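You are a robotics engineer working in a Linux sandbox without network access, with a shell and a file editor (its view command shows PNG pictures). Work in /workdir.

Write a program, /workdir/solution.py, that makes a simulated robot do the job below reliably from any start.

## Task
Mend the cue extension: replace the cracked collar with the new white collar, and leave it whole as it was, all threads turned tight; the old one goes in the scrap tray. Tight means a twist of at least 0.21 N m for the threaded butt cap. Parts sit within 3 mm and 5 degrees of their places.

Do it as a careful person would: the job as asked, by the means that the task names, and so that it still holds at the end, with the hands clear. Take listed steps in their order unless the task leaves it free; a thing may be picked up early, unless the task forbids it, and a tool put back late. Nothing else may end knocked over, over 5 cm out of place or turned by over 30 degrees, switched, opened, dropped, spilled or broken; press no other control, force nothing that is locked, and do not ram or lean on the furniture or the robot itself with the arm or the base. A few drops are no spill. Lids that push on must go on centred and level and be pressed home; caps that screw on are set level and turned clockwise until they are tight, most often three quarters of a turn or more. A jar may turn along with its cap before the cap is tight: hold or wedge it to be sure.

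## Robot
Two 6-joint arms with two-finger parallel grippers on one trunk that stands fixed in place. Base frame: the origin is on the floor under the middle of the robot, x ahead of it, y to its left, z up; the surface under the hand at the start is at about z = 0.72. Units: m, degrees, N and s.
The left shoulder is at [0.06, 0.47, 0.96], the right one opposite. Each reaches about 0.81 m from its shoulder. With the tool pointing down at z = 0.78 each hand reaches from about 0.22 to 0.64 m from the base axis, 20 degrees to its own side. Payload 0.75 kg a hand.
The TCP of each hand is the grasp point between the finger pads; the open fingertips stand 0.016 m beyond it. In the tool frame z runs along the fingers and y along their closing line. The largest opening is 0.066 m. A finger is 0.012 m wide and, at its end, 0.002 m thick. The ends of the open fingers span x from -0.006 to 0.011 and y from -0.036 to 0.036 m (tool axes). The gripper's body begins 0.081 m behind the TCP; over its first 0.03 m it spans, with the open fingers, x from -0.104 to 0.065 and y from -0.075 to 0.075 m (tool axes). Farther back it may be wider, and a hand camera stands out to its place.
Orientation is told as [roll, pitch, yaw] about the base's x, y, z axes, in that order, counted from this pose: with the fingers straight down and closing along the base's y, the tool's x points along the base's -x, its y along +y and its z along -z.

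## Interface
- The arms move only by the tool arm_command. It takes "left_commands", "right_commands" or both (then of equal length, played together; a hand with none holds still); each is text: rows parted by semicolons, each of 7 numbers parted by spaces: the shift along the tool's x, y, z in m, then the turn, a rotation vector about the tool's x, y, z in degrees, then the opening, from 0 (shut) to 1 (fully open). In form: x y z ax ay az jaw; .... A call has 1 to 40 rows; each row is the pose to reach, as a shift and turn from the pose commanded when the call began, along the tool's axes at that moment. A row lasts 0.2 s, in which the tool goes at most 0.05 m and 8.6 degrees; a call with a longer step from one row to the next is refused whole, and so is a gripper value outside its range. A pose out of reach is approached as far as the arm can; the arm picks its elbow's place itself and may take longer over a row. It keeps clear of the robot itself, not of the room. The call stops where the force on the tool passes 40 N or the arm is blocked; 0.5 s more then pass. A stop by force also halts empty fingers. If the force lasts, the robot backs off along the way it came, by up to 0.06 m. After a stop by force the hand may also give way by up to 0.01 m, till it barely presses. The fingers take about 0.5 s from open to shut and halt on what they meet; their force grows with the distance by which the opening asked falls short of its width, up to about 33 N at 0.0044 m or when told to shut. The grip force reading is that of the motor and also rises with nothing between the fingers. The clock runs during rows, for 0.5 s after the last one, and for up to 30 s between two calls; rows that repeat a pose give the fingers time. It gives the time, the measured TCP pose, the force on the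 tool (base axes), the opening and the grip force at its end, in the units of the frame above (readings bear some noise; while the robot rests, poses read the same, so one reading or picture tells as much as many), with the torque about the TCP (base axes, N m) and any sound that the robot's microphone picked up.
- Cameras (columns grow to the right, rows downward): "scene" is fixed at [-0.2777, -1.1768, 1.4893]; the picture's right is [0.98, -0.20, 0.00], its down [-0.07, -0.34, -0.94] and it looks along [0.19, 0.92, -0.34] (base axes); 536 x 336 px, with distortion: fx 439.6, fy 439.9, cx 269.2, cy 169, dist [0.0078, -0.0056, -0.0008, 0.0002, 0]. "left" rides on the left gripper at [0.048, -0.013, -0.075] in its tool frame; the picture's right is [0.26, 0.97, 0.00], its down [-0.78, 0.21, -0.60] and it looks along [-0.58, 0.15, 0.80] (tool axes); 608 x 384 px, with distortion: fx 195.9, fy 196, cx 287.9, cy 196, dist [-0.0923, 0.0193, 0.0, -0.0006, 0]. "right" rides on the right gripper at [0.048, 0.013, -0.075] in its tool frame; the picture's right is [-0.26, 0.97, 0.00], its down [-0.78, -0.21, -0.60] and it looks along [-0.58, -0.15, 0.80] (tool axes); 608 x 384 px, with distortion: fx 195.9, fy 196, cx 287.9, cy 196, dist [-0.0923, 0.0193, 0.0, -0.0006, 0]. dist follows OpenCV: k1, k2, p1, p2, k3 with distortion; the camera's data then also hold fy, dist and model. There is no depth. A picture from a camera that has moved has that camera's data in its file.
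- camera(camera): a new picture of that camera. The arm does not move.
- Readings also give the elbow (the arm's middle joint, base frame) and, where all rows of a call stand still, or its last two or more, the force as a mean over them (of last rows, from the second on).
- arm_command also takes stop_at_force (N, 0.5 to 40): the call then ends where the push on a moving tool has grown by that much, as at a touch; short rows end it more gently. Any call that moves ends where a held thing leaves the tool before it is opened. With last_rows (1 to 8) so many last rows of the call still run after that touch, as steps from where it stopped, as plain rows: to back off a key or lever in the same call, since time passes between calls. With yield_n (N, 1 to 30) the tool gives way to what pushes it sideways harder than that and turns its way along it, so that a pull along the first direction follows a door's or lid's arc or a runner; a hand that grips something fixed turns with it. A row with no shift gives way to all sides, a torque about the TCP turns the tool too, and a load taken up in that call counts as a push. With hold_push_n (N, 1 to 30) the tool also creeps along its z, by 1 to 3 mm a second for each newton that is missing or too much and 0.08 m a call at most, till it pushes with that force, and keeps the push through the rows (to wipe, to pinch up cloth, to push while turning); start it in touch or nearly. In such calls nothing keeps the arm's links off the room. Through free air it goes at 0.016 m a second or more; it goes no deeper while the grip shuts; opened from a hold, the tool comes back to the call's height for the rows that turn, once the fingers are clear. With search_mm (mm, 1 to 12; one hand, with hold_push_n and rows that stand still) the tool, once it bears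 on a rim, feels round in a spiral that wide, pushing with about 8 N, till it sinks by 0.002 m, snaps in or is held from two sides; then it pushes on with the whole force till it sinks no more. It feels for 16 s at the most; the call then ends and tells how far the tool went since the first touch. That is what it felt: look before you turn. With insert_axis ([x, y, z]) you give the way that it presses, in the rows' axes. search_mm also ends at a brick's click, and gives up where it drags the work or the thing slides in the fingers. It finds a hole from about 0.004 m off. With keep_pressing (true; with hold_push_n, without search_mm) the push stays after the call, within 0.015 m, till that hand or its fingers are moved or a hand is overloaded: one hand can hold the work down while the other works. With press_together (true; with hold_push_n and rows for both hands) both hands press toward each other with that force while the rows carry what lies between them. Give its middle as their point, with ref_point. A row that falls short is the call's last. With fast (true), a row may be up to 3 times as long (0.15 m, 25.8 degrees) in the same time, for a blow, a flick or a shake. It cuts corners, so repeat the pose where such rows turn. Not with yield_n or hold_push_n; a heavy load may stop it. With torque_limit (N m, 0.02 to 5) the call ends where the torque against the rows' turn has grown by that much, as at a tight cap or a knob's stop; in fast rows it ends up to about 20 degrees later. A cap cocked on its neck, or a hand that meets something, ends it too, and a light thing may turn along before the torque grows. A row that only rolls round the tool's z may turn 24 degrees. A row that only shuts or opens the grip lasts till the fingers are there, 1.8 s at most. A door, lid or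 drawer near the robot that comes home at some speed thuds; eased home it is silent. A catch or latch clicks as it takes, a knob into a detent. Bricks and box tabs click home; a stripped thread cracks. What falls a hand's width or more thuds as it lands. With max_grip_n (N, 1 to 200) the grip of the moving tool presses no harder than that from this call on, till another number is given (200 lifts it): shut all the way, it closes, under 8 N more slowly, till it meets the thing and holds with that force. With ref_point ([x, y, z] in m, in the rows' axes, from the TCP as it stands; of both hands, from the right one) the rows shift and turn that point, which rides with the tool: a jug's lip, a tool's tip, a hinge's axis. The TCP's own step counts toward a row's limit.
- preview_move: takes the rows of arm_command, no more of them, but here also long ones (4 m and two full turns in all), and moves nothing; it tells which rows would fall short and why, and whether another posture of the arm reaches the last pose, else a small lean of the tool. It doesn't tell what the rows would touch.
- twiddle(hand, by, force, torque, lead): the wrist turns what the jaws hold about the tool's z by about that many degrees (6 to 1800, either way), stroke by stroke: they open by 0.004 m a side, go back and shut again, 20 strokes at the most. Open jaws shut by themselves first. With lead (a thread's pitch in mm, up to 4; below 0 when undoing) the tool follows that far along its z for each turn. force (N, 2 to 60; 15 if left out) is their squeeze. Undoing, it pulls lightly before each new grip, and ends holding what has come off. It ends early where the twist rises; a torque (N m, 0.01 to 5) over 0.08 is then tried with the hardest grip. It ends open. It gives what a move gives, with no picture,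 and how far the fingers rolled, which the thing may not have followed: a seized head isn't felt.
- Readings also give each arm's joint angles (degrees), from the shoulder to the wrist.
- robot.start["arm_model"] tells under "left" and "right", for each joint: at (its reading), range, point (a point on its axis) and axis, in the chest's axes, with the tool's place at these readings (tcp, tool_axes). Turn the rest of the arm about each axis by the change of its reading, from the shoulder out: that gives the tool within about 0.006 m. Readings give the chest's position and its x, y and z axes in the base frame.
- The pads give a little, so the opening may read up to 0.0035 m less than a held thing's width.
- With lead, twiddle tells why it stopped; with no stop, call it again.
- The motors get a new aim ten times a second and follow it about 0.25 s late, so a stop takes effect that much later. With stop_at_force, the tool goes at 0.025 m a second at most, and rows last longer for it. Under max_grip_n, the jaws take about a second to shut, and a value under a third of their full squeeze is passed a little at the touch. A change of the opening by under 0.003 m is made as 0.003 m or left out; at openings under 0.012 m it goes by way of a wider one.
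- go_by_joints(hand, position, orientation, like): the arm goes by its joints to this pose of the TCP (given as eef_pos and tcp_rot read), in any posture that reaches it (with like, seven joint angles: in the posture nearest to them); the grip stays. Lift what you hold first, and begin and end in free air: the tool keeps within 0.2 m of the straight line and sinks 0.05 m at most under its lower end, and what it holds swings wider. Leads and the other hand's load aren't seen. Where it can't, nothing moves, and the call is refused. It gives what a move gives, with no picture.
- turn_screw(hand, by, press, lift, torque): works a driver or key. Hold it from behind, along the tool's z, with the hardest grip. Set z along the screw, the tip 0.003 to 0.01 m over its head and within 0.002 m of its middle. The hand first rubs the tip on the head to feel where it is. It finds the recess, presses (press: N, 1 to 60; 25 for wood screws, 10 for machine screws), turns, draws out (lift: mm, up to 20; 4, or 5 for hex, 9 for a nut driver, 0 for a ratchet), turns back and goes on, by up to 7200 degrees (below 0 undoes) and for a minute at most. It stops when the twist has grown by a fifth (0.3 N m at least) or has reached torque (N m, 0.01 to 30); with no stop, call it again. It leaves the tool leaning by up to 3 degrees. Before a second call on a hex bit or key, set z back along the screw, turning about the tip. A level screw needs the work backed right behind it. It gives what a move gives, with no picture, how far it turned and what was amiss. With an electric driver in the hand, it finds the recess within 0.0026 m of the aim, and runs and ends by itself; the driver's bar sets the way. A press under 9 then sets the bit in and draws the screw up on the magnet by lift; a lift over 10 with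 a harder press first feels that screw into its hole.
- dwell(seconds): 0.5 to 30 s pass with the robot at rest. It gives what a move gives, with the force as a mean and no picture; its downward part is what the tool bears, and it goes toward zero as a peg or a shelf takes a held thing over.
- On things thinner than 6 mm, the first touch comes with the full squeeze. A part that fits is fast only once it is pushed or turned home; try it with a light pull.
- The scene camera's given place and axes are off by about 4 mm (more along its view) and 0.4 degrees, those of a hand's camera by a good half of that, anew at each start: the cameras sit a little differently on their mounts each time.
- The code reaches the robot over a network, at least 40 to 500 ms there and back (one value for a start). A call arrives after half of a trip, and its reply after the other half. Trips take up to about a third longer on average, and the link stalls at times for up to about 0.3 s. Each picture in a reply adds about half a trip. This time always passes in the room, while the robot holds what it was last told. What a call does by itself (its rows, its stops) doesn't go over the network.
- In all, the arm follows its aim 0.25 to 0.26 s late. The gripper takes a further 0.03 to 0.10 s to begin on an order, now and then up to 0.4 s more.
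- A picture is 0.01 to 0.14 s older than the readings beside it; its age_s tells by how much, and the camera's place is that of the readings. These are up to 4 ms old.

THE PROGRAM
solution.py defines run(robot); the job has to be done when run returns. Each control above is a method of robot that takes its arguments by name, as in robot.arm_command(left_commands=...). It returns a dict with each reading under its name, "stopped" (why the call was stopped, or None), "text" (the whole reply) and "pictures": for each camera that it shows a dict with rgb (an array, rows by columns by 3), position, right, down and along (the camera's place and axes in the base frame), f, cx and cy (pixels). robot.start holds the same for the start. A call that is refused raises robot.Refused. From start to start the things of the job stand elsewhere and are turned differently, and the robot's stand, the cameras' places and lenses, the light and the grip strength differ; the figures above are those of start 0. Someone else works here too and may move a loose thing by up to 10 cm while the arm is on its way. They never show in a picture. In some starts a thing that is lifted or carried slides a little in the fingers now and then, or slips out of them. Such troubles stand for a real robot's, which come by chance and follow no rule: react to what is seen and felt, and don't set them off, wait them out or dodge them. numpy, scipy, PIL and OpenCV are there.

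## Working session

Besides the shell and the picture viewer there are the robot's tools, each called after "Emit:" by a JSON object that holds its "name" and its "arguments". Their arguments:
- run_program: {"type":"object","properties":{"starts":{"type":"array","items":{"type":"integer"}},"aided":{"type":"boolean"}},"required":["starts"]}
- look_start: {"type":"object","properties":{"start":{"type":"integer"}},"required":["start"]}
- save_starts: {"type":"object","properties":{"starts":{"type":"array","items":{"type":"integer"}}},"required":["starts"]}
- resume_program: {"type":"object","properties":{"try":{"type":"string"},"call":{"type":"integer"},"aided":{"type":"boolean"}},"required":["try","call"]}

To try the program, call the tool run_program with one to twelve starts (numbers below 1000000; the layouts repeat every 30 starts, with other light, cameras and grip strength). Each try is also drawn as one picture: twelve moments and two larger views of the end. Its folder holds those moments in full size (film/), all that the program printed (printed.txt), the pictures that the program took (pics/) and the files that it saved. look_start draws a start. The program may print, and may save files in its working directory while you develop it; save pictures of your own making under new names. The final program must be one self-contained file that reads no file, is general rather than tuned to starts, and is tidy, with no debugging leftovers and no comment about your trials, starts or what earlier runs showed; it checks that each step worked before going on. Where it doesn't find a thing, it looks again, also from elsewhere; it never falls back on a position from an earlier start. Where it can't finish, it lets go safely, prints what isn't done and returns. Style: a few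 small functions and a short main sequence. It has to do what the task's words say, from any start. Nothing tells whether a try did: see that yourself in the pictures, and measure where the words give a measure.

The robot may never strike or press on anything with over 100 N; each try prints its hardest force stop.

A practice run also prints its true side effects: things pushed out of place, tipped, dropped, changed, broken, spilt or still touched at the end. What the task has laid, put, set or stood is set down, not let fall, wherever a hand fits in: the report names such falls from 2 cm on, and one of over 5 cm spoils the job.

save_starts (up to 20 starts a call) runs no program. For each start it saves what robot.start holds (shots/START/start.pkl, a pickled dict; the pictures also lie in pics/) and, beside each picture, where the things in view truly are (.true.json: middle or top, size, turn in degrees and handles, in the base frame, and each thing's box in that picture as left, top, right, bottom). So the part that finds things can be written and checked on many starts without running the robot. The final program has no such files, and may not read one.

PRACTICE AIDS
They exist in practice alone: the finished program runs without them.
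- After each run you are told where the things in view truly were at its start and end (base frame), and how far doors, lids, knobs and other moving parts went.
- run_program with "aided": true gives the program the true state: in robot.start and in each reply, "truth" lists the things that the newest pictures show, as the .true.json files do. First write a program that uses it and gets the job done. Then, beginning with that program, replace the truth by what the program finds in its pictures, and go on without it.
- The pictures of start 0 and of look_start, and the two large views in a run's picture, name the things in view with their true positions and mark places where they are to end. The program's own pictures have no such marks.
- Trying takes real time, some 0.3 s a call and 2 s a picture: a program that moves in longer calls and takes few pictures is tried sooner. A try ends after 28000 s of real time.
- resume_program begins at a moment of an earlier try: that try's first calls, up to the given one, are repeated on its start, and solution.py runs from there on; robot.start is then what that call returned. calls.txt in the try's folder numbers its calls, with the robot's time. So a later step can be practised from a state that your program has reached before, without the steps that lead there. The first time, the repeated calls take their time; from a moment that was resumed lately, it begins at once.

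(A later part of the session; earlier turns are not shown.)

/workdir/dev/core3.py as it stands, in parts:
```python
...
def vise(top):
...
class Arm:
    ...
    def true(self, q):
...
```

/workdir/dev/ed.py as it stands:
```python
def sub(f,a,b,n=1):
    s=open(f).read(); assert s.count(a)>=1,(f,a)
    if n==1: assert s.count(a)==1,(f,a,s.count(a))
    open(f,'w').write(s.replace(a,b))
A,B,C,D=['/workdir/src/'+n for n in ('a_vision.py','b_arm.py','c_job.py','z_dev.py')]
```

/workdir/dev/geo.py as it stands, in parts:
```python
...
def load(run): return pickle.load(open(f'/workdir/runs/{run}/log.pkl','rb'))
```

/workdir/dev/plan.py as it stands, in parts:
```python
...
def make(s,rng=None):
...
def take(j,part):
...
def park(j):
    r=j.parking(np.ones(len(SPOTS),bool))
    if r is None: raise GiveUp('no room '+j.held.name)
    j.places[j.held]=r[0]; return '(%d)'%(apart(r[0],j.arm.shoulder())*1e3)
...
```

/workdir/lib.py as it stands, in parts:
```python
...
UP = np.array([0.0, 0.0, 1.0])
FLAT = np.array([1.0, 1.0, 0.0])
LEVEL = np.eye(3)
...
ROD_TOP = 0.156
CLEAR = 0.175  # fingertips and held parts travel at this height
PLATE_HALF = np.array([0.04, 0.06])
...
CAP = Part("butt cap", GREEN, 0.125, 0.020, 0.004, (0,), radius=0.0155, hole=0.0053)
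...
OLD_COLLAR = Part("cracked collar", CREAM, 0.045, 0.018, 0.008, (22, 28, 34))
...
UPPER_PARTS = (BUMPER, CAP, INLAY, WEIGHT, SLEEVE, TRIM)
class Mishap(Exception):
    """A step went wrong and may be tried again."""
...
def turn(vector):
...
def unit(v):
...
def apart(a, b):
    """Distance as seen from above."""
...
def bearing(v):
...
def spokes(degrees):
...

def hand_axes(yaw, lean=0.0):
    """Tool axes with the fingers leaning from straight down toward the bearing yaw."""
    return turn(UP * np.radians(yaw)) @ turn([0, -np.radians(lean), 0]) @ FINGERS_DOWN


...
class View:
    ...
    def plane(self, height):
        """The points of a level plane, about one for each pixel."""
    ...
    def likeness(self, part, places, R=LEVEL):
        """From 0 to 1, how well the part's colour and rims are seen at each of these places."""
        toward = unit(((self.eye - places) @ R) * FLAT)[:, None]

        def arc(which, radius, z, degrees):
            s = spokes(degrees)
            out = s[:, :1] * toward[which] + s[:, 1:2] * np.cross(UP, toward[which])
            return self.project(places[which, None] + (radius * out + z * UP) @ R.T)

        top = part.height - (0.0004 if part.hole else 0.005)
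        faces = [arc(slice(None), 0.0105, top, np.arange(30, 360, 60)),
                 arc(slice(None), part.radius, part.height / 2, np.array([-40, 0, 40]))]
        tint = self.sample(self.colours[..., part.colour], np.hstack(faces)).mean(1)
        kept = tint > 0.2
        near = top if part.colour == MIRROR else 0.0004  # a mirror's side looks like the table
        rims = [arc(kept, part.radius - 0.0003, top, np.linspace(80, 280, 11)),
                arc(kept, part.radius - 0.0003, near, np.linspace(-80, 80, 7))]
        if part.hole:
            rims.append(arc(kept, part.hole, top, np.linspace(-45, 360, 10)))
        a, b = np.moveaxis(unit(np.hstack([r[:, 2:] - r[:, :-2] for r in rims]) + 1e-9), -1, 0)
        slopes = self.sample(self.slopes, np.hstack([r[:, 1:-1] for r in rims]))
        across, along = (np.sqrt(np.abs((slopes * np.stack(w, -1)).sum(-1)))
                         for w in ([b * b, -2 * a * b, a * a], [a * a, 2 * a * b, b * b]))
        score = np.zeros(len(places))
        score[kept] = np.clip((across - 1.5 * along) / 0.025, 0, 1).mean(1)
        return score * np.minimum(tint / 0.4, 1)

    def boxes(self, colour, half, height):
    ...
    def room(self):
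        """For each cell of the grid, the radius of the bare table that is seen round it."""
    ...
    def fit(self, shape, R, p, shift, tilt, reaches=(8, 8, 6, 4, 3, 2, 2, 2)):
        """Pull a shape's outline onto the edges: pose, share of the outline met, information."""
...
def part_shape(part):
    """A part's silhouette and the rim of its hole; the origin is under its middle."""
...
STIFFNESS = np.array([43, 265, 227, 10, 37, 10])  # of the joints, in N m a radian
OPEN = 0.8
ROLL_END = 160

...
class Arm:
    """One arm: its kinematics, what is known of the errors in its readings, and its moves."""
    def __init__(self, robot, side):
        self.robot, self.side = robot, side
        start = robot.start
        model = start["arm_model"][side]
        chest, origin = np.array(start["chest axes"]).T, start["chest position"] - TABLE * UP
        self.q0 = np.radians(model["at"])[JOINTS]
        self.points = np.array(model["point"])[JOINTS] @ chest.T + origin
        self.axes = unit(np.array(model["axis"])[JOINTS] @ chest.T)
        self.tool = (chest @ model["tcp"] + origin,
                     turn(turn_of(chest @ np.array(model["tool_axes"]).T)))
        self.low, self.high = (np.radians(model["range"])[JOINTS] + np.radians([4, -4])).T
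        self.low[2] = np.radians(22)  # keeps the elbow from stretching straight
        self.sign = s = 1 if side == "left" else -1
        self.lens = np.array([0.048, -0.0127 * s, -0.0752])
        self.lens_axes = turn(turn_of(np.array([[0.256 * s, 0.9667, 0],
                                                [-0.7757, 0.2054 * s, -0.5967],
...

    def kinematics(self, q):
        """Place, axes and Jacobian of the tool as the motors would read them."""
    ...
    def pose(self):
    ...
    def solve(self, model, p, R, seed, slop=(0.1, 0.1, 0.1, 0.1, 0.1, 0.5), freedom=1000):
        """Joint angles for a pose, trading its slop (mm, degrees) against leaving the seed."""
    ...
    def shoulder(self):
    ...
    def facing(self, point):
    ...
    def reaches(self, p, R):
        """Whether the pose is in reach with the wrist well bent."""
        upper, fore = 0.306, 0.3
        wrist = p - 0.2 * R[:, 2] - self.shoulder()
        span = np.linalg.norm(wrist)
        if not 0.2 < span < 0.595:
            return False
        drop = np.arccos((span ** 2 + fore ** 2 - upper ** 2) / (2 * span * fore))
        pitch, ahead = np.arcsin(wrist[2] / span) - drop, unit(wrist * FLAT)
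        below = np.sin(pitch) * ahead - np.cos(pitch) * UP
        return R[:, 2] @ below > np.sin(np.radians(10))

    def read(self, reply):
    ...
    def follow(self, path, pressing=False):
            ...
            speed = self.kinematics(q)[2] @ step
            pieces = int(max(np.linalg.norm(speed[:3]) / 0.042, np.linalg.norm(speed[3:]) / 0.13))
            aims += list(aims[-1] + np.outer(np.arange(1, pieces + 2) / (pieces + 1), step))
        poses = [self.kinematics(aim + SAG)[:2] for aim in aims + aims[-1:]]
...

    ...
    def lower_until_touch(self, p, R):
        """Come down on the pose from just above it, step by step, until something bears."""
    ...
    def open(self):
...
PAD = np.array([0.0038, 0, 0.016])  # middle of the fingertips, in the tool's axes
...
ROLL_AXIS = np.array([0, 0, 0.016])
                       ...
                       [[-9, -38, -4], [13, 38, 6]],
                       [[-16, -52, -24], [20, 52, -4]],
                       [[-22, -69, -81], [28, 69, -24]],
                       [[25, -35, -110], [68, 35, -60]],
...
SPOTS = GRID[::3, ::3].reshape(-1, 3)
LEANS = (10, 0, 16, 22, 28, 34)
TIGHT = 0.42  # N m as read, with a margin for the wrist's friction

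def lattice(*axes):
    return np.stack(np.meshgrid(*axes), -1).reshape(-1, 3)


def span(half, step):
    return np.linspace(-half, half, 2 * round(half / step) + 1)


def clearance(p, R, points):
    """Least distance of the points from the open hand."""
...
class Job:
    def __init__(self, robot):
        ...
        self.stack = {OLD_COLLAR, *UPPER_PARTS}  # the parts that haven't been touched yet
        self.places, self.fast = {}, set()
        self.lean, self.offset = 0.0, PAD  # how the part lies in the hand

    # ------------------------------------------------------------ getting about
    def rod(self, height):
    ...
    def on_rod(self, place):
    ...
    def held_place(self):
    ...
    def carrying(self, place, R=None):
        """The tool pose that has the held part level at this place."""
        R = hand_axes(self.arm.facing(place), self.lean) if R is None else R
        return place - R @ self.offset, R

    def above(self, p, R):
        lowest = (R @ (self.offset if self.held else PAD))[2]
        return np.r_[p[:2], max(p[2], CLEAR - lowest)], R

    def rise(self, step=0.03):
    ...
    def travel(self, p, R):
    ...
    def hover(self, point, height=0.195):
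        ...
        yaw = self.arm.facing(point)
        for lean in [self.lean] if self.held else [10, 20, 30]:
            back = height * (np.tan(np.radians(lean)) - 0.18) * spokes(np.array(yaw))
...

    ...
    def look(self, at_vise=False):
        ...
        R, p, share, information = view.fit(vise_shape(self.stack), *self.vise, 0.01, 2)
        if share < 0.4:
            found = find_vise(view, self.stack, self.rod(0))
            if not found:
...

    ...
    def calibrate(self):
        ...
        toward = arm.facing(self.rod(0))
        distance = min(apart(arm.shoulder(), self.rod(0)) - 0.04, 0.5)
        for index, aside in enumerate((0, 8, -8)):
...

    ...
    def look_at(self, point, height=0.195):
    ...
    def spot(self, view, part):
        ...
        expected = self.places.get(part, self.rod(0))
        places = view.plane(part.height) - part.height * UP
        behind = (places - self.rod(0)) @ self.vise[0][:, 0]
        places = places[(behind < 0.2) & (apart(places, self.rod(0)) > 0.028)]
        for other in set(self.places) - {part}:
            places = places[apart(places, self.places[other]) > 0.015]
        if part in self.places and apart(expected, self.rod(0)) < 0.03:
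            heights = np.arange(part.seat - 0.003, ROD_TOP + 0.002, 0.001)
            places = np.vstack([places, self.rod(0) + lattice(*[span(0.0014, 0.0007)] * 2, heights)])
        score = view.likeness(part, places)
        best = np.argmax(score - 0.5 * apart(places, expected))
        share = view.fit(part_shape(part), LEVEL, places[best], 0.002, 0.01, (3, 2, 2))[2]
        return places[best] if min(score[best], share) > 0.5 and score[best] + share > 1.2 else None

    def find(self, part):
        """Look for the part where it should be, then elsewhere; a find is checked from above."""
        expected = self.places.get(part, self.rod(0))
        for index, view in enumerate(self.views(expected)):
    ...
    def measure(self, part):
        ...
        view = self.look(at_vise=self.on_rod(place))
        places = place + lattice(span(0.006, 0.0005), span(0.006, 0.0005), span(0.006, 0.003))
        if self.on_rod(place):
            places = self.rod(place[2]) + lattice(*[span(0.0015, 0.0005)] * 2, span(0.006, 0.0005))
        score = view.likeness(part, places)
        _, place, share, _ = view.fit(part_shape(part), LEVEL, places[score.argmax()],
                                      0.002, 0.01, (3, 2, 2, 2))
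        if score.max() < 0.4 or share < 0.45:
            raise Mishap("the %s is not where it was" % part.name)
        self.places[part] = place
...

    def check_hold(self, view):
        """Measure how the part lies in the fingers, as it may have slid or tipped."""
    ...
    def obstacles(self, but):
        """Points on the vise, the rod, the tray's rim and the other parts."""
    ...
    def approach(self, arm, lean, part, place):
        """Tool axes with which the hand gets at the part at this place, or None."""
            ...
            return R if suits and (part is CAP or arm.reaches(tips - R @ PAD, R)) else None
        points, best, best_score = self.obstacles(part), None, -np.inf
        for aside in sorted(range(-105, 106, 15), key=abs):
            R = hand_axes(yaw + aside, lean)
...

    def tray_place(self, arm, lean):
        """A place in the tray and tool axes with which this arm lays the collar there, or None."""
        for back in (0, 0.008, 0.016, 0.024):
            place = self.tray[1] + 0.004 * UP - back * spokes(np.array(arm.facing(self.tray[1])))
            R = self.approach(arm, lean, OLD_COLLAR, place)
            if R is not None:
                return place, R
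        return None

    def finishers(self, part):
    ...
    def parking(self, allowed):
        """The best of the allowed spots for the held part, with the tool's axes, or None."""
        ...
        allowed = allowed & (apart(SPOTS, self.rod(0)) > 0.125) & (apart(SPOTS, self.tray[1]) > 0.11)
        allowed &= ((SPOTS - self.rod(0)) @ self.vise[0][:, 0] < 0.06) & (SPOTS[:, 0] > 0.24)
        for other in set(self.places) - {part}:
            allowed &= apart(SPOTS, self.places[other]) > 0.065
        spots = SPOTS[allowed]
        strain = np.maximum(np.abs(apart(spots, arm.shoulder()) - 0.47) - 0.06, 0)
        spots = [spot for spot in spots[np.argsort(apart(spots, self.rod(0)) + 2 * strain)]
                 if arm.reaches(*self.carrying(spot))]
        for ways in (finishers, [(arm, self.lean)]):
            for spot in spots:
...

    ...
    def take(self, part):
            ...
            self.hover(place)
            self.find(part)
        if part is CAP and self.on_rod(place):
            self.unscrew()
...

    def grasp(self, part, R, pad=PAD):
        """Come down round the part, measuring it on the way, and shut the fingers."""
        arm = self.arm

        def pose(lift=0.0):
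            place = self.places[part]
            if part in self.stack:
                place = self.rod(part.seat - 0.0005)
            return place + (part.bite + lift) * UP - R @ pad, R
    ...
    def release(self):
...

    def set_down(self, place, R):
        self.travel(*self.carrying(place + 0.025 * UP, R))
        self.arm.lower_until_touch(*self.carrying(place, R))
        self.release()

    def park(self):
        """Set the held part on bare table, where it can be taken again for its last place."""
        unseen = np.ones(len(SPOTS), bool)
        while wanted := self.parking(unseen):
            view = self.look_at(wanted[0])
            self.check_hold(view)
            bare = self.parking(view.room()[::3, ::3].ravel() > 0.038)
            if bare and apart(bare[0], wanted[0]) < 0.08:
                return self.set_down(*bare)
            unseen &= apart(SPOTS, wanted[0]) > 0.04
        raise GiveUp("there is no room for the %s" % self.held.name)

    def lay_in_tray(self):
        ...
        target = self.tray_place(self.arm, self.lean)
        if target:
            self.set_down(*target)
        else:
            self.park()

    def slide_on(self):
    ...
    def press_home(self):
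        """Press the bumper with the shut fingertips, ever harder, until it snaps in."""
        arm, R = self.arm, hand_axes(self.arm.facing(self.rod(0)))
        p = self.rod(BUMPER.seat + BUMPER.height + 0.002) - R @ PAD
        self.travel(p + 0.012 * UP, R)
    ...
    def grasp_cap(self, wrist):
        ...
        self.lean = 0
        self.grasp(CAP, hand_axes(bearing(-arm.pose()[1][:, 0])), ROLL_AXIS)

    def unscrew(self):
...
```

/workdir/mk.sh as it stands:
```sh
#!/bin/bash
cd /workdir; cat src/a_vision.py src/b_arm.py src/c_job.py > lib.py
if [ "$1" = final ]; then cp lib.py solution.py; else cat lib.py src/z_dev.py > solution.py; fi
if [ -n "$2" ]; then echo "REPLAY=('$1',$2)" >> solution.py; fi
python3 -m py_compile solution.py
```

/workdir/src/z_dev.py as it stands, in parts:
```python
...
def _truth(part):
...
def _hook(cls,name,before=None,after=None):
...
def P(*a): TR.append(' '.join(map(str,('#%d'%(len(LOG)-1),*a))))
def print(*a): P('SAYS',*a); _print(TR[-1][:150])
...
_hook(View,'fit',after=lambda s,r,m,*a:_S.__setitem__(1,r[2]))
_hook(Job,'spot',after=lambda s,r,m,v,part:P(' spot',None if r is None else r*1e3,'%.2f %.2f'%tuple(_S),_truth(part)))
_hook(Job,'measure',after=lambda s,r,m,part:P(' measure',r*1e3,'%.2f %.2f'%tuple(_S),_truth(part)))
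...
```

View /tmp/m.png

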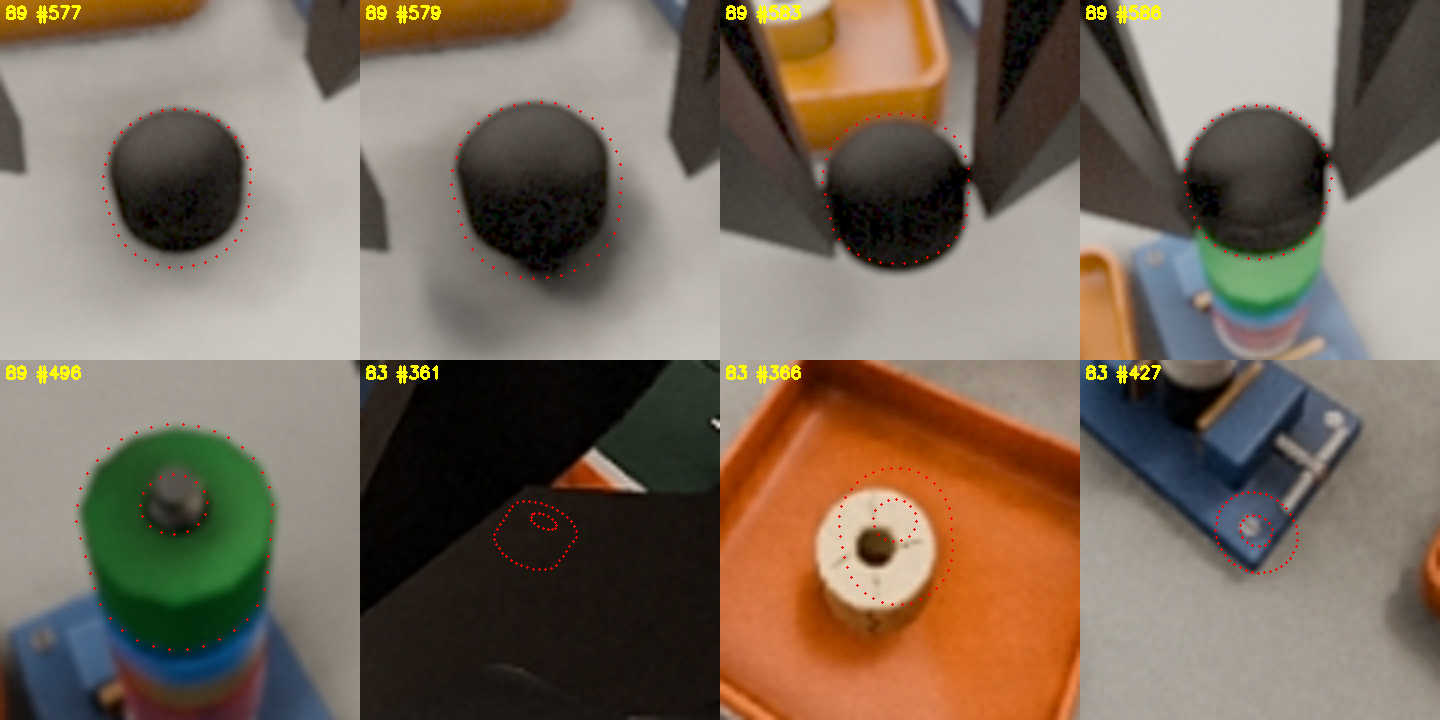

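```bash
cd /workdir; cp -r src /tmp/src_014; python3 - <<'E'
import sys; sys.path.insert(0,'dev')
from ed import *
sub(A,"""        score[kept] = np.clip((across - 1.5 * along) / 0.025, 0, 1).mean(1)
        return score * np.minimum(tint / 0.4, 1)
""","""        rim = np.maximum(across - 1.5 * along, 0)
        score[kept] = (0.8 * np.minimum(rim / 0.025, 1) + 0.2 * np.tanh(rim / 0.08)).mean(1)
        return score * np.minimum(tint / 0.4, 1)

    def pinpoint(self, part, places):
        \"\"\"The part's exact place near these, and from 0 to 1 how well it is seen there.\"\"\"
        score = self.likeness(part, places)
        _, place, share, _ = self.fit(part_shape(part), LEVEL, places[score.argmax()],
                                      0.002, 0.01, (4, 3, 2, 2, 2))
        return place, (score.max() + share) / 2
""")
sub(C,"""        places = view.plane(part.height) - part.height * UP
        behind = (places - self.rod(0)) @ self.vise[0][:, 0]
        places = places[(behind < 0.2) & (apart(places, self.rod(0)) > 0.028)]
        for other in set(self.places) - {part}:
            places = places[apart(places, self.places[other]) > 0.015]
        if part in self.places and apart(expected, self.rod(0)) < 0.03:
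            heights = np.arange(part.seat - 0.003, ROD_TOP + 0.002, 0.001)
            places = np.vstack([places, self.rod(0) + lattice(*[span(0.0014, 0.0007)] * 2, heights)])
        score = view.likeness(part, places)
        best = np.argmax(score - 0.5 * apart(places, expected))
        share = view.fit(part_shape(part), LEVEL, places[best], 0.002, 0.01, (3, 2, 2))[2]
        return places[best] if min(score[best], share) > 0.5 and score[best] + share > 1.2 else None
""","""        places = view.plane(part.height) - part.height * UP
        local = (places - self.rod(0)) @ self.vise[0]
        places = places[(local[:, 0] < 0.2) & (np.abs(local[:, :2]) > PLATE_HALF + 0.004).any(1)]
        for other in set(self.places) - {part}:
            places = places[apart(places, self.places[other]) > 0.02]
        score, finds = view.likeness(part, places) - 0.5 * apart(places, expected), []
        for _ in range(3):
            best = places[score.argmax()]
            finds.append(view.pinpoint(part, best + NEARBY))
            score[apart(places, best) < 0.02] = -1
        if part in self.places and apart(expected, self.rod(0)) < 0.03:
            heights = np.arange(part.seat - 0.003, ROD_TOP + 0.002, 0.001)
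            finds.append(view.pinpoint(part, self.rod(0) + lattice(*ON_AXIS, heights)))
        place, quality = max(finds, key=lambda find: find[1] - 0.5 * apart(find[0], expected))
        return place if quality > 0.63 else None
""")
sub(C,"""        places = place + lattice(span(0.006, 0.0005), span(0.006, 0.0005), span(0.006, 0.003))
        if self.on_rod(place):
            places = self.rod(place[2]) + lattice(*[span(0.0015, 0.0005)] * 2, span(0.006, 0.0005))
        score = view.likeness(part, places)
        _, place, share, _ = view.fit(part_shape(part), LEVEL, places[score.argmax()],
                                      0.002, 0.01, (3, 2, 2, 2))
        if score.max() < 0.4 or share < 0.45:
""","""        places = place + NEARBY
        if self.on_rod(place):
            places = self.rod(place[2]) + lattice(*ON_AXIS, span(0.006, 0.0005))
        place, quality = view.pinpoint(part, places)
        if quality < 0.5:
""")
sub(C,"""def lattice(*axes):
    return np.stack(np.meshgrid(*axes), -1).reshape(-1, 3)


def span(half, step):
    return np.linspace(-half, half, 2 * round(half / step) + 1)


""","")
sub(A,"""def hand_axes(yaw""","""def lattice(*axes):
    return np.stack(np.meshgrid(*axes), -1).reshape(-1, 3)


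def span(half, step):
    return np.linspace(-half, half, 2 * round(half / step) + 1)


def hand_axes(yaw""")
sub(C,"""LEANS = (""","""NEARBY = lattice(span(0.007, 0.0005), span(0.007, 0.0005), span(0.009, 0.003))
ON_AXIS = [span(0.0015, 0.0005)] * 2
PLANK = lattice(0.172, span(0.16, 0.02), [0.08, 0.1, 0.12, 0.14])  # the robot's own front edge
LEANS = (""")
# plank
sub(C,"""        points, best, best_score = self.obstacles(part), None, -np.inf
""","""        drift = arm.pose()[0] - arm.kinematics(arm.q)[0]
        points = np.vstack([self.obstacles(part), PLANK + [drift[0], place[1], 0]])
        best, best_score = None, -np.inf
""")
sub(C,"""            self.find(part)
        if part is CAP and self.on_rod(place):""","""            R = self.approach(arm, lean, part, self.find(part))
            if R is None or arm is not self.arm:
                raise Mishap("the %s has to be taken another way" % part.name)
        if part is CAP and self.on_rod(place):""")
sub(C,"""    def set_down(self, place, R):
        self.travel(*self.carrying(place + 0.025 * UP, R))
        self.arm.lower_until_touch(*self.carrying(place, R))
        self.release()
""","""    def set_down(self, place, R):
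        \"\"\"Lower the held part and let go; false if something keeps it from getting down.\"\"\"
        self.travel(*self.carrying(place + 0.025 * UP, R))
        self.arm.lower_until_touch(*self.carrying(place, R))
        if self.held_place()[2] > place[2] + 0.016:
            return False
        self.release()
        return True
""")
sub(C,"""        unseen = np.ones(len(SPOTS), bool)
        while wanted := self.parking(unseen):
            view = self.look_at(wanted[0])
            self.check_hold(view)
            bare = self.parking(view.room()[::3, ::3].ravel() > 0.038)
            if bare and apart(bare[0], wanted[0]) < 0.08:
                return self.set_down(*bare)
            unseen &= apart(SPOTS, wanted[0]) > 0.04
        raise GiveUp""","""        while spot := self.parking(self.usable):
            view = self.look_at(spot[0])
            self.check_hold(view)
            bare = self.parking(self.usable & (view.room()[::3, ::3].ravel() > 0.038))
            if bare and apart(bare[0], spot[0]) < 0.08:
                spot = bare
                if self.set_down(*spot):
                    return
            self.usable &= apart(SPOTS, spot[0]) > 0.03
        raise GiveUp""")
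sub(C,"""        if target:
            self.set_down(*target)
        else:
            self.park()
""","""        if not (target and self.set_down(*target)):
            self.park()
""")
sub(C,"""        self.places, self.fast = {}, set()
""","""        self.places, self.fast = {}, set()
        self.usable = SPOTS[:, 0] > 0.26  # the spots where a part may be parked
""")
sub(C,"""        allowed &= ((SPOTS - self.rod(0)) @ self.vise[0][:, 0] < 0.06) & (SPOTS[:, 0] > 0.24)
""","""        allowed &= (SPOTS - self.rod(0)) @ self.vise[0][:, 0] < 0.06
""")
sub(C,"""        strain = np.maximum(np.abs(apart(spots, arm.shoulder()) - 0.47) - 0.06, 0)
""","""        strain = np.maximum(np.abs(apart(spots, arm.shoulder()) - 0.47) - 0.06, 0)
        strain += np.maximum(0.3 - spots[:, 0], 0)
""")
# far reach
sub(B,"""OPEN = 0.8
""","""UPPER_ARM, FOREARM, HAND = 0.306, 0.3, 0.2
STRETCH = 0.584  # with the wrist farther from the shoulder, the arm gets unsteady
OPEN = 0.8
""")
sub(B,"np.radians(22)  # keeps","np.radians(26)  # keeps")
sub(B,"""        upper, fore = 0.306, 0.3
        wrist = p - 0.2 * R[:, 2] - self.shoulder()
        span = np.linalg.norm(wrist)
        if not 0.2 < span < 0.595:
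            return False
        drop = np.arccos((span ** 2 + fore ** 2 - upper ** 2) / (2 * span * fore))
        pitch, ahead = np.arcsin(wrist[2] / span) - drop, unit(wrist * FLAT)
        below = np.sin(pitch) * ahead - np.cos(pitch) * UP
        return R[:, 2] @ below > np.sin(np.radians(10))
""","""        wrist = p - HAND * R[:, 2] - self.shoulder()
        length = np.linalg.norm(wrist)
        if not 0.2 < length < STRETCH:
            return False
        drop = np.arccos((length ** 2 + FOREARM ** 2 - UPPER_ARM ** 2) / (2 * length * FOREARM))
        pitch, ahead = np.arcsin(wrist[2] / length) - drop, unit(wrist * FLAT)
        below = np.sin(pitch) * ahead - np.cos(pitch) * UP
        return R[:, 2] @ below > np.sin(np.radians(10))

    def eased(self, p, R):
        \"\"\"The axes, leaned outward as far as it takes to keep the elbow bent at this place.\"\"\"
        wrist = p - HAND * R[:, 2] - self.shoulder()
        excess = max(np.linalg.norm(wrist) - STRETCH, 0)
        return turn(excess / HAND * np.cross(unit(wrist * FLAT), UP)) @ R
""")
sub(B,"""            pieces = int(max(np.linalg.norm(speed[:3]) / 0.042, np.linalg.norm(speed[3:]) / 0.13))
""","""            pieces = int(max(np.linalg.norm(speed[:3]) / 0.042, np.linalg.norm(speed[3:]) / 0.13,
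                             np.abs(step[:5]).max() / 0.1))
""")
sub(C,"""        R = hand_axes(self.arm.facing(place), self.lean) if R is None else R
        return place""","""        if R is None:
            R = hand_axes(self.arm.facing(place), self.lean)
            R = self.arm.eased(place - R @ self.offset, R)
        return place""")
sub(C,"""        return np.r_[p[:2], max(p[2], CLEAR - lowest)], R
""","""        p = np.r_[p[:2], max(p[2], CLEAR - lowest)]
        return p, self.arm.eased(p, R)
""")
sub(C,"""        arm, R = self.arm, hand_axes(self.arm.facing(self.rod(0)))
""","""        arm = self.arm
        R = arm.eased(self.rod(CLEAR + 0.02), hand_axes(arm.facing(self.rod(0))))
""")
sub(C,"""        arm = self.arm
        if self.held:
            self.release()
        else:
            self.travel(self.rod(CAP.seat + 0.024), hand_axes(arm.facing(self.rod(0))))
""","""        arm, over = self.arm, self.rod(CAP.seat + 0.024)
        if self.held:
            self.release()
        else:
            self.travel(over, arm.eased(over, hand_axes(arm.facing(over))))
""")
sub(C,"""        self.grasp(CAP, hand_axes(bearing(-arm.pose()[1][:, 0])), ROLL_AXIS)
""","""        self.grasp(CAP, arm.eased(over, hand_axes(bearing(-arm.pose()[1][:, 0]))), ROLL_AXIS)
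""")
sub(C,"""        spots = [spot for spot in spots[np.argsort(apart(spots, self.rod(0)) + 2 * strain)]
                 if arm.reaches(*self.carrying(spot))]
""","""        spots = [spot for spot in spots[np.argsort(apart(spots, self.rod(0)) + 2 * strain)]
                 if arm.reaches(*self.carrying(spot, hand_axes(arm.facing(spot), self.lean)))]
""")
sub(C,"- 0.04, 0.5)","- 0.04, 0.63)")
sub(C,"else [10, 20, 30]:","else [10, 20, 30, 40]:")
sub(C,"""        if share < 0.4:
            found""","""        if share < 0.4 or not self.arm.ready:
            found""")
sub(D,"""_hook(Job,'spot',after=lambda s,r,m,v,part:P(' spot',None if r is None else r*1e3,'%.2f %.2f'%tuple(_S),_truth(part)))""",
"""_Q=[]
_hook(View,'pinpoint',after=lambda s,r,m,*a:_Q.append((r[1],*_S)))
_hook(Job,'spot',before=lambda *a:_Q.clear(),after=lambda s,r,m,v,part:P(' spot',None if r is None else r*1e3,'%.2f %.2f'%max(_Q)[1:],_truth(part)))""")
sub('/workdir/dev/plan.py',"j.parking(np.ones(len(SPOTS),bool))","j.parking(j.usable)")
E
./mk.sh; python3 - <<'E'
from lib import *
import pickle
class Rb: start=pickle.load(open('/workdir/shots/23/start.pkl','rb'))
a=Arm(Rb,'left')
for z in (.149,.175,.195):
    p=np.array([.515,.11,z]); R0=hand_axes(a.facing(p)); R=a.eased(p,R0)
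    q=a.solve(a.corrected,p,R,np.radians([39,50,40,0,85,0])); print(z,np.degrees(q).round(1),np.degrees(np.arccos(-R[2,2])))
E
timeout 550 python3 dev/plan.py 2
```

```text
0.149 [38.4 52.8 42.   0.  83.4 -0. ] 1.8249974954035362
0.175 [38.4 50.3 41.9  0.  84.5 -0. ] 3.3560278555250727
0.195 [38.4 48.4 41.8  0.  85.2 -0. ] 4.744030057586122
0 (431) (460) (386) (419) (360) (366) r22/0 (631) r16/0 | r10/0 | r10/30 | r10/0 | r10/30 | r10/0 | r0/15 | r10/0 | 0.6s
1 (463) (513) (490) (420) (395) (438) r22/0 (455) r16/0 | r10/-15 | r10/15 | r10/0 | r10/0 | r10/-15 | r0/0 | r10/15 | 0.7s
2 (529) (428) (494) (454) (420) (455) l22/0 (594) r10/-15 | l10/0 | l10/15 | l10/0 | l10/0 | l10/0 | l0/0 | l10/0 | 0.6s
3 (420) (508) (450) (446) (479) (381) l22/0 (520) l16/-30 | l10/0 | l10/0 | l10/0 | l10/-15 | l10/0 | l0/0 | l10/0 | 0.6s
4 (420) (529) (426) (493) (424) (439) l22/0 (459) r10/15 | l10/0 | l10/30 | l10/0 | l10/0 | l10/-30 | l0/0 | l10/0 | 0.6s
5 (529) (426) (490) (403) (413) (459) l22/0 (594) r10/-15 | l10/-15 | l10/-15 | l10/0 | l10/-30 | l10/0 | l0/0 | l10/0 | 0.6s
6 (529) (426) (493) (424) (455) (386) l22/0 (459) r10/15 | l10/0 | l10/0 | l10/0 | l10/0 | l10/0 | l0/0 | l10/0 | 0.6s
7 (420) (507) (391) (446) (478) (520) l22/0 (451) l16/-15 | l10/15 | l10/-30 | l10/0 | l10/-15 | l10/0 | l0/0 | l10/0 | 0.6s
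     (428) (515) (396) (454) (385) (482) l22/0 (528) l10/-30 (528) l10/-30 (528) l10/-30 (528) !!! loop cracked collar
8 (420) (529) (426) (493) (424) (455) l22/0 (459) r10/15 | l16/-60 | l10/15 | l10/0 | l10/0 | l10/-30 | l0/0 | l10/0 | 0.6s
9 (457) (529) (509) (427) (444) (529) l22/0 (454) r10/0 | l10/0 | l10/-45 | l10/0 | l10/0 | l10/0 | l0/0 | l10/0 | 0.6s
10 (457) (529) (509) (427) (444) (529) l22/0 (454) r10/0 | l10/-15 | l10/-45 | l10/0 | l10/0 | l10/0 | l0/0 | l10/0 | 0.6s
11 (529) (509) (420) (427) (444) (529) l22/0 (590) r10/0 | l10/0 | l10/30 | l10/0 | l10/0 | l10/0 | l0/0 | l10/0 | 0.6s
12 (529) (509) (427) (466) (444) (529) l22/0 (590) r10/0 | l10/0 | l10/-45 | l10/0 | l10/0 | l10/0 | l0/0 | l10/0 | 0.6s
13 (529) (509) (426) (411) (466) (444) l22/0 (529) r10/0 | l10/0 | l10/0 | l10/0 | l10/0 | l10/0 | l0/0 | l10/0 | 0.6s
14 (506) (487) (440) (422) (519) (540) l22/0 (459) r10/15 | l10/-30 | l10/-15 | l10/0 | l10/0 | l10/0 | l0/0 | l10/0 | 0.7s
15 (431) (513) (444) (386) (583) (418) r22/0 (637) r16/0 | l10/0 (498) r16/0 | r10/30 | r10/0 | r10/0 | r10/30 | r0/0 | r10/0 | 0.6s
16 (420) (529) (426) (493) (424) (455) l22/0 (459) r10/15 | l16/0 | l10/15 | l10/0 | l10/0 | l10/-30 | l0/0 | l10/0 | 0.6s
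17 (457) (529) (426) (411) (412) (529) l22/0 (454) r10/0 | l10/0 | l10/-45 | l10/0 | l10/0 | l10/0 | l0/0 | l10/0 | 0.6s
18 (529) (494) (430) (450) (424) (445) l22/0 (594) r10/-15 | l10/0 | l10/30 | l10/0 | l10/0 | l10/0 | l0/0 | l10/0 | 0.6s
19 (419) (426) (493) (491) (424) (455) l22/0 (602) r10/15 | l10/0 | l10/15 | l10/0 | l10/0 | l10/0 | l0/-30 | l10/0 | 0.7s
20 (431) (513) (444) (386) (583) (418) r22/0 (637) r16/0 | l10/0 (498) r16/0 | r10/30 | r10/0 | r10/0 | r10/30 | r0/0 | r10/0 | 0.6s
21 (457) (529) (426) (482) (411) (423) l22/0 (529) r10/0 | l10/45 | l10/0 | l10/0 | l10/0 | l10/0 | l0/0 | l10/0 | 0.6s
22 (420) (529) (426) (458) (455) (459) l22/0 (594) r10/-60 | l10/0 | l10/-15 | l10/0 | l10/0 | l10/-30 | l0/0 | l10/0 | 0.7s
23 (488) (450) (530) (529) (455) (420) l22/0 (453) l10/0 (443) l10/0 (443) l10/0 (443) !!! loop cracked collar 1.2s
     (489) (450) (530) (530) (454) (420) l22/0 (454) l10/0 (444) l10/0 (444) l10/0 (444) !!! loop cracked collar
24 (419) (426) (493) (424) (475) (455) l22/0 (620) r10/0 | l10/0 | l10/15 | l10/0 | l10/30 | l10/0 | l0/-30 | l10/0 | 0.7s
25 (529) (426) (494) (427) (459) (460) l22/0 (594) r10/-15 | l10/0 | l10/15 | l10/-15 | l10/0 | l10/0 | l0/0 | l10/0 | 0.7s
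26 (529) (426) (493) (424) (455) (385) l22/0 (459) r10/15 | l10/-45 | l10/0 | l10/0 | l10/0 | l10/0 | l0/0 | l10/0 | 0.7s
27 (420) (508) (439) (482) (446) (520) l22/0 (453) l16/0 | l10/45 | l10/-30 | l10/0 | l10/0 | l10/0 | l0/0 | l10/0 | 0.7s
28 (420) (426) (493) (492) (424) (455) l22/0 (561) r10/0 | l10/60 | l10/15 | l10/0 | l10/0 | l10/0 | l0/-30 | l10/0 | 0.7s
29 (412) (403) (416) (377) (493) (559) r22/0 (616) r10/0 | r34/105 (616) r10/0 | r10/30 | r10/-30 | r10/0 | r10/-15 | r0/0 | r10/0 | 1.0s
```

```bash
cd /workdir; python3 - <<'E'
import sys; sys.path.insert(0,'dev')
from ed import *
sub(B,"STRETCH = 0.584","STRETCH = 0.594")
sub(B,"np.radians(26)  # keeps","np.radians(28)  # keeps")
E
./mk.sh; timeout 550 python3 dev/plan.py 5 | grep -E '!!!|^(23|7|14|8) '
```

```text
7 (420) (507) (391) (446) (478) (520) l22/0 (451) l16/-15 | l10/15 | l10/-30 | l10/0 | l10/-15 | l10/0 | l0/0 | l10/0 | 0.6s
8 (420) (529) (426) (493) (424) (455) l22/0 (459) r10/15 | l16/-60 | l10/15 | l10/0 | l10/0 | l10/-30 | l0/0 | l10/0 | 0.6s
14 (506) (487) (440) (422) (519) (540) l22/0 (459) r10/15 | l10/-30 | l10/-15 | l10/0 | l10/0 | l10/0 | l0/0 | l10/0 | 0.7s
23 (488) (450) (530) (529) (455) (420) l22/0 (453) r16/0 | l10/0 | l10/0 | l10/0 | l10/0 | l10/0 | l0/15 | l10/0 | 0.6s
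     (529) (450) (524) (425) (462) (454) l22/0 (524) l10/0 (524) l10/0 (524) l10/0 (524) !!! loop cracked collar
     (495) (456) (534) (459) (426) (520) l22/0 (451) l10/-15 (451) l10/-15 (451) l10/-15 (451) !!! loop cracked collar
     (524) (445) (520) (420) (456) (451) l22/0 (519) l10/0 (519) l10/0 (519) l10/0 (519) !!! loop cracked collar
```

```bash
cd /workdir; python3 - <<'E'
import sys; sys.path.insert(0,'dev')
from ed import *
sub(C,'''        """A place in the tray and tool axes with which this arm lays the collar there, or None."""
        for back in (0, 0.008, 0.016, 0.024):
            place = self.tray[1] + 0.004 * UP - back * spokes(np.array(arm.facing(self.tray[1])))
            R = self.approach(arm, lean, OLD_COLLAR, place)
            if R is not None:
                return place, R
        return None
''','''        """A place in the tray and tool axes to lay the collar there, nearly level, or None."""
        for back in (0, 0.01, 0.02):
            place = self.tray[1] + 0.004 * UP - back * spokes(np.array(arm.facing(self.tray[1])))
            for tip in (0, -6, 6, -12, 12):
                R = self.approach(arm, lean + tip, OLD_COLLAR, place)
                if R is not None:
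                    return place, R
        return None
''')
E
./mk.sh; timeout 550 python3 dev/plan.py 5 | cut -c1-90; python3 - <<'E'
import pickle
L=pickle.load(open('/workdir/runs/014_start83/log.pkl','rb')); print(L[366][2]['truth'][0])
E
```

```text
0 (431) (460) (386) (419) (360) (366) r22/0 | r10/0 | r10/30 | r10/0 | r10/30 | r10/0 | r0
1 (463) (513) (490) (420) (395) (438) r22/0 | r10/-15 | r10/15 | r10/0 | r10/0 | r10/-15 |
2 (529) (428) (494) (454) (420) (455) l22/0 (594) r10/-15 | l10/0 | l10/15 | l10/0 | l10/0
3 (420) (508) (450) (446) (479) (381) l22/0 | l10/0 | l10/0 | l10/0 | l10/-15 | l10/0 | l0
4 (420) (529) (426) (493) (424) (439) l22/0 (459) r10/15 | l10/0 | l10/30 | l10/0 | l10/0 
5 (529) (426) (490) (403) (413) (459) l22/0 (594) r10/-15 | l10/-15 | l10/-15 | l10/0 | l1
6 (529) (426) (493) (424) (455) (386) l22/0 (459) r10/15 | l10/0 | l10/0 | l10/0 | l10/0 |
7 (420) (507) (391) (446) (478) (520) l22/0 | l10/15 | l10/-30 | l10/0 | l10/-15 | l10/0 |
8 (420) (529) (426) (493) (424) (455) l22/0 (459) r10/15 | l16/-60 | l10/15 | l10/0 | l10/
9 (457) (529) (509) (427) (444) (529) l22/0 (454) r10/0 | l10/0 | l10/-45 | l10/0 | l10/0 
10 (457) (529) (509) (427) (444) (529) l22/0 (454) r10/0 | l10/-15 | l10/-45 | l10/0 | l10
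11 (529) (509) (420) (427) (444) (529) l22/0 (590) r10/0 | l10/0 | l10/30 | l10/0 | l10/0 
12 (529) (509) (427) (466) (444) (529) l22/0 (590) r10/0 | l10/0 | l10/-45 | l10/0 | l10/0
13 (529) (509) (426) (411) (466) (444) l22/0 (529) r10/0 | l10/0 | l10/0 | l10/0 | l10/0 |
14 (506) (487) (440) (422) (519) (540) l22/0 (459) r10/15 | l10/-30 | l10/-15 | l10/0 | l1
15 (431) (513) (444) (386) (583) (418) r22/0 | l10/0 (506) r16/0 | r10/30 | r10/0 | r10/0 
16 (420) (529) (426) (493) (424) (455) l22/0 (459) r10/15 | l10/0 | l10/15 | l10/0 | l10/0
17 (457) (529) (426) (411) (412) (529) l22/0 (454) r10/0 | l10/0 | l10/-45 | l10/0 | l10/0
18 (529) (494) (430) (450) (424) (445) l22/0 (594) r10/-15 | l10/0 | l10/30 | l10/0 | l10/
19 (419) (426) (493) (491) (424) (455) l22/0 (602) r10/15 | l10/0 | l10/15 | l10/0 | l10/0
20 (431) (513) (444) (386) (583) (418) r22/0 | l10/0 (506) r16/0 | r10/30 | r10/0 | r10/0 
21 (457) (529) (426) (482) (411) (423) l22/0 (529) r10/0 | l10/45 | l10/0 | l10/0 | l10/0 
22 (420) (529) (426) (458) (455) (459) l22/0 (594) r10/-60 | l10/0 | l10/-15 | l10/0 | l10
23 (488) (450) (530) (529) (455) (420) l22/0 (453) r10/0 | l10/0 | l10/0 | l10/0 | l10/0 |
     (529) (450) (524) (425) (462) (454) l22/0 (524) l10/0 (524) l10/0 (524) l10/0 (524) !
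     (495) (456) (534) (459) (426) (520) l22/0 (451) l10/-15 (451) l10/-15 (451) l10/-15 (
24 (419) (426) (493) (424) (475) (455) l22/0 (620) r10/0 | l10/0 | l10/15 | l10/0 | l10/30
25 (529) (426) (494) (427) (459) (460) l22/0 (594) r10/-15 | l10/0 | l10/15 | l10/-15 | l1
26 (529) (426) (493) (424) (455) (385) l22/0 (459) r10/15 | l10/-45 | l10/0 | l10/0 | l10/
27 (420) (508) (439) (482) (446) (520) l22/0 | l10/45 | l10/-30 | l10/0 | l10/0 | l10/0 | 
28 (420) (426) (493) (492) (424) (455) l22/0 (561) r10/0 | l10/60 | l10/15 | l10/0 | l10/0
29 (412) (403) (416) (377) (493) (559) r22/0 | r34/105 (616) r10/0 | r10/30 | r10/-30 | r1
{'name': 'white collar', 'centre': [0.49, 0.213, 0.729], 'size': [0.032, 0.03, 0.018], 'yaw': 5.0, 'tilt': 0, 'foot_top_z': [0.72, 0.738]}
```

```bash
cd /workdir; python3 - <<'E'
import sys; sys.path.insert(0,'dev')
from plan import *
for s in (23,2,9,14):
  j=make(s)
  for p in UPPER_PARTS: take(j,p); park(j)
  for arm in j.arms:
    print(s,arm.side,round(apart(arm.shoulder(),j.tray[1]),3))
    for back in (0,.02):
      place=j.tray[1]+.004*UP-back*spokes(np.array(arm.facing(j.tray[1]))); o=[]
      for lean in (10,16,22,28,34,40):
        R=hand_axes(arm.facing(place),lean); p=place+.008*UP-R@PAD
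        pts=j.obstacles(OLD_COLLAR); k=np.argmin([clearance(p,R,x[None]) for x in pts])
        o.append('%d:%s%s %.0f@z%.0f'%(lean,'r' if arm.reaches(p,R) else '-','r' if arm.reaches(p+.04*UP,R) else '-',clearance(p,R,pts)*1e3,pts[k,2]*1e3))
      print('   ',back,' | '.join(o))
E
```

```text
23 left 0.718
    0 10:-- 4@z25 | 16:-- 2@z25 | 22:-- -0@z25 | 28:-- -2@z25 | 34:-- -4@z25 | 40:rr -5@z25
    0.02 10:-- -2@z25 | 16:-- -2@z25 | 22:-- -4@z25 | 28:-- -3@z25 | 34:rr -4@z25 | 40:rr -5@z25
23 right 0.649
    0 10:-- 4@z25 | 16:rr 2@z25 | 22:rr -0@z25 | 28:rr -2@z25 | 34:rr -3@z25 | 40:rr -6@z25
    0.02 10:-- -1@z25 | 16:rr -2@z25 | 22:rr -4@z25 | 28:rr -3@z25 | 34:rr -4@z25 | 40:-r -6@z25
2 left 0.694
    0 10:-- 4@z25 | 16:-- 2@z25 | 22:-- -0@z25 | 28:-- -2@z25 | 34:rr -3@z25 | 40:rr -10@z156
    0.02 10:-- -2@z25 | 16:-- -3@z25 | 22:-- -4@z25 | 28:rr -4@z25 | 34:rr -5@z156 | 40:rr -22@z156
2 right 0.541
    0 10:rr 4@z25 | 16:rr 2@z25 | 22:rr -0@z25 | 28:rr -2@z25 | 34:-- -4@z25 | 40:-- -5@z25
    0.02 10:rr -2@z25 | 16:rr -4@z25 | 22:rr -4@z25 | 28:rr -4@z25 | 34:-- -4@z25 | 40:-- -5@z25
9 left 0.684
    0 10:-- 4@z25 | 16:-- 2@z25 | 22:-- -0@z25 | 28:rr -2@z25 | 34:rr -3@z25 | 40:rr -7@z156
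    0.02 10:-- -2@z25 | 16:-- -4@z25 | 22:rr -4@z25 | 28:rr -4@z25 | 34:rr -6@z156 | 40:rr -7@z133
9 right 0.612
    0 10:rr 4@z25 | 16:rr 2@z25 | 22:rr -0@z25 | 28:rr -2@z25 | 34:rr -4@z25 | 40:-- -5@z25
    0.02 10:rr -2@z25 | 16:rr -3@z25 | 22:rr -3@z25 | 28:rr -3@z25 | 34:rr -4@z25 | 40:-- -5@z25
14 left 0.723
    0 10:-- 4@z25 | 16:-- 2@z25 | 22:-- 0@z25 | 28:-- -2@z25 | 34:-- -4@z25 | 40:rr -9@z156
    0.02 10:-- -3@z25 | 16:-- -3@z25 | 22:-- -3@z25 | 28:-- -3@z25 | 34:rr -7@z156 | 40:rr -14@z141
14 right 0.579
    0 10:rr 4@z25 | 16:rr 2@z25 | 22:rr -0@z25 | 28:rr -2@z25 | 34:-r -3@z25 | 40:-- -6@z25
    0.02 10:rr -2@z25 | 16:rr -2@z25 | 22:rr -3@z25 | 28:rr -3@z25 | 34:-r -4@z25 | 40:-- -6@z25
```

```bash
cd /workdir; python3 - <<'E'
import sys; sys.path.insert(0,'dev')
from ed import *
sub(C,'''                       [[-16, -52, -24], [20, 52, -4]],
''','''                       [[-12, -44, -14], [16, 44, -4]],
                       [[-16, -52, -24], [20, 52, -14]],
''')
E
./mk.sh; timeout 570 python3 dev/plan.py 8 | cut -c1-62 | awk '{printf "%s\n",$0}' | sed 's/([0-9]*) ([0-9]*) ([0-9]*) ([0-9]*) ([0-9]*) ([0-9]*) //' | tr '\n' ';'; python3 - <<'E'
import json,glob
print(json.load(open(glob.glob('/workdir/runs/014_start83/pics/*366*.true.json')[0]))['things'][0] if glob.glob('/workdir/runs/014_start83/pics/*366*.true.json') else glob.glob('/workdir/runs/014_start83/pics/*')[:6])
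E
```

```text
0 r22/0 | r10/0 | r10/30 |;1 r22/0 | r10/0 | r10/15 |;2 l22/0 (594) r10/0 | l10/;3 l22/0 | l10/0 | l10/0 | ;4 l22/0 (459) r10/15 | l10;5 l22/0 (594) r10/0 | l10/;6 l22/0 (459) r10/15 | l10;7 l22/0 | l10/0 | l10/-30 ;8 l22/0 (459) r10/15 | l16;9 l22/0 | l10/0 | l10/0 | ;10 l22/0 | l10/-15 | l10/0;11 l22/0 | l10/0 | l10/0 |;12 l22/0 | l10/0 | l10/0 |;13 l22/0 | l10/0 | l10/0 |;14 l22/0 (459) r10/15 | l1;15 r22/0 | l10/0 (506) r16;16 l22/0 (459) r10/15 | l1;17 l22/0 | l10/0 | l10/0 |;18 l22/0 (594) r10/0 | l10;19 l22/0 (602) r10/15 | l1;20 r22/0 | l10/0 (506) r16;21 l22/0 | l10/45 | l10/0 ;22 l22/0 (594) r10/0 | l10;23 l22/0 (453) r10/0 | l10;24 l22/0 (620) r10/0 | l10;25 l22/0 (594) r10/0 | l10;26 l22/0 (459) r10/15 | l1;27 l22/0 | l10/45 | l10/-3;28 l22/0 (561) r10/0 | l10;29 r22/0 | r34/105 (616) r;['/workdir/runs/014_start83/pics/544_left.json', '/workdir/runs/014_start83/pics/266_left.png', '/workdir/runs/014_start83/pics/014_left.png', '/workdir/runs/014_start83/pics/007_left.json', '/workdir/runs/014_start83/pics/664_left.png', '/workdir/runs/014_start83/pics/266_left.json']
```

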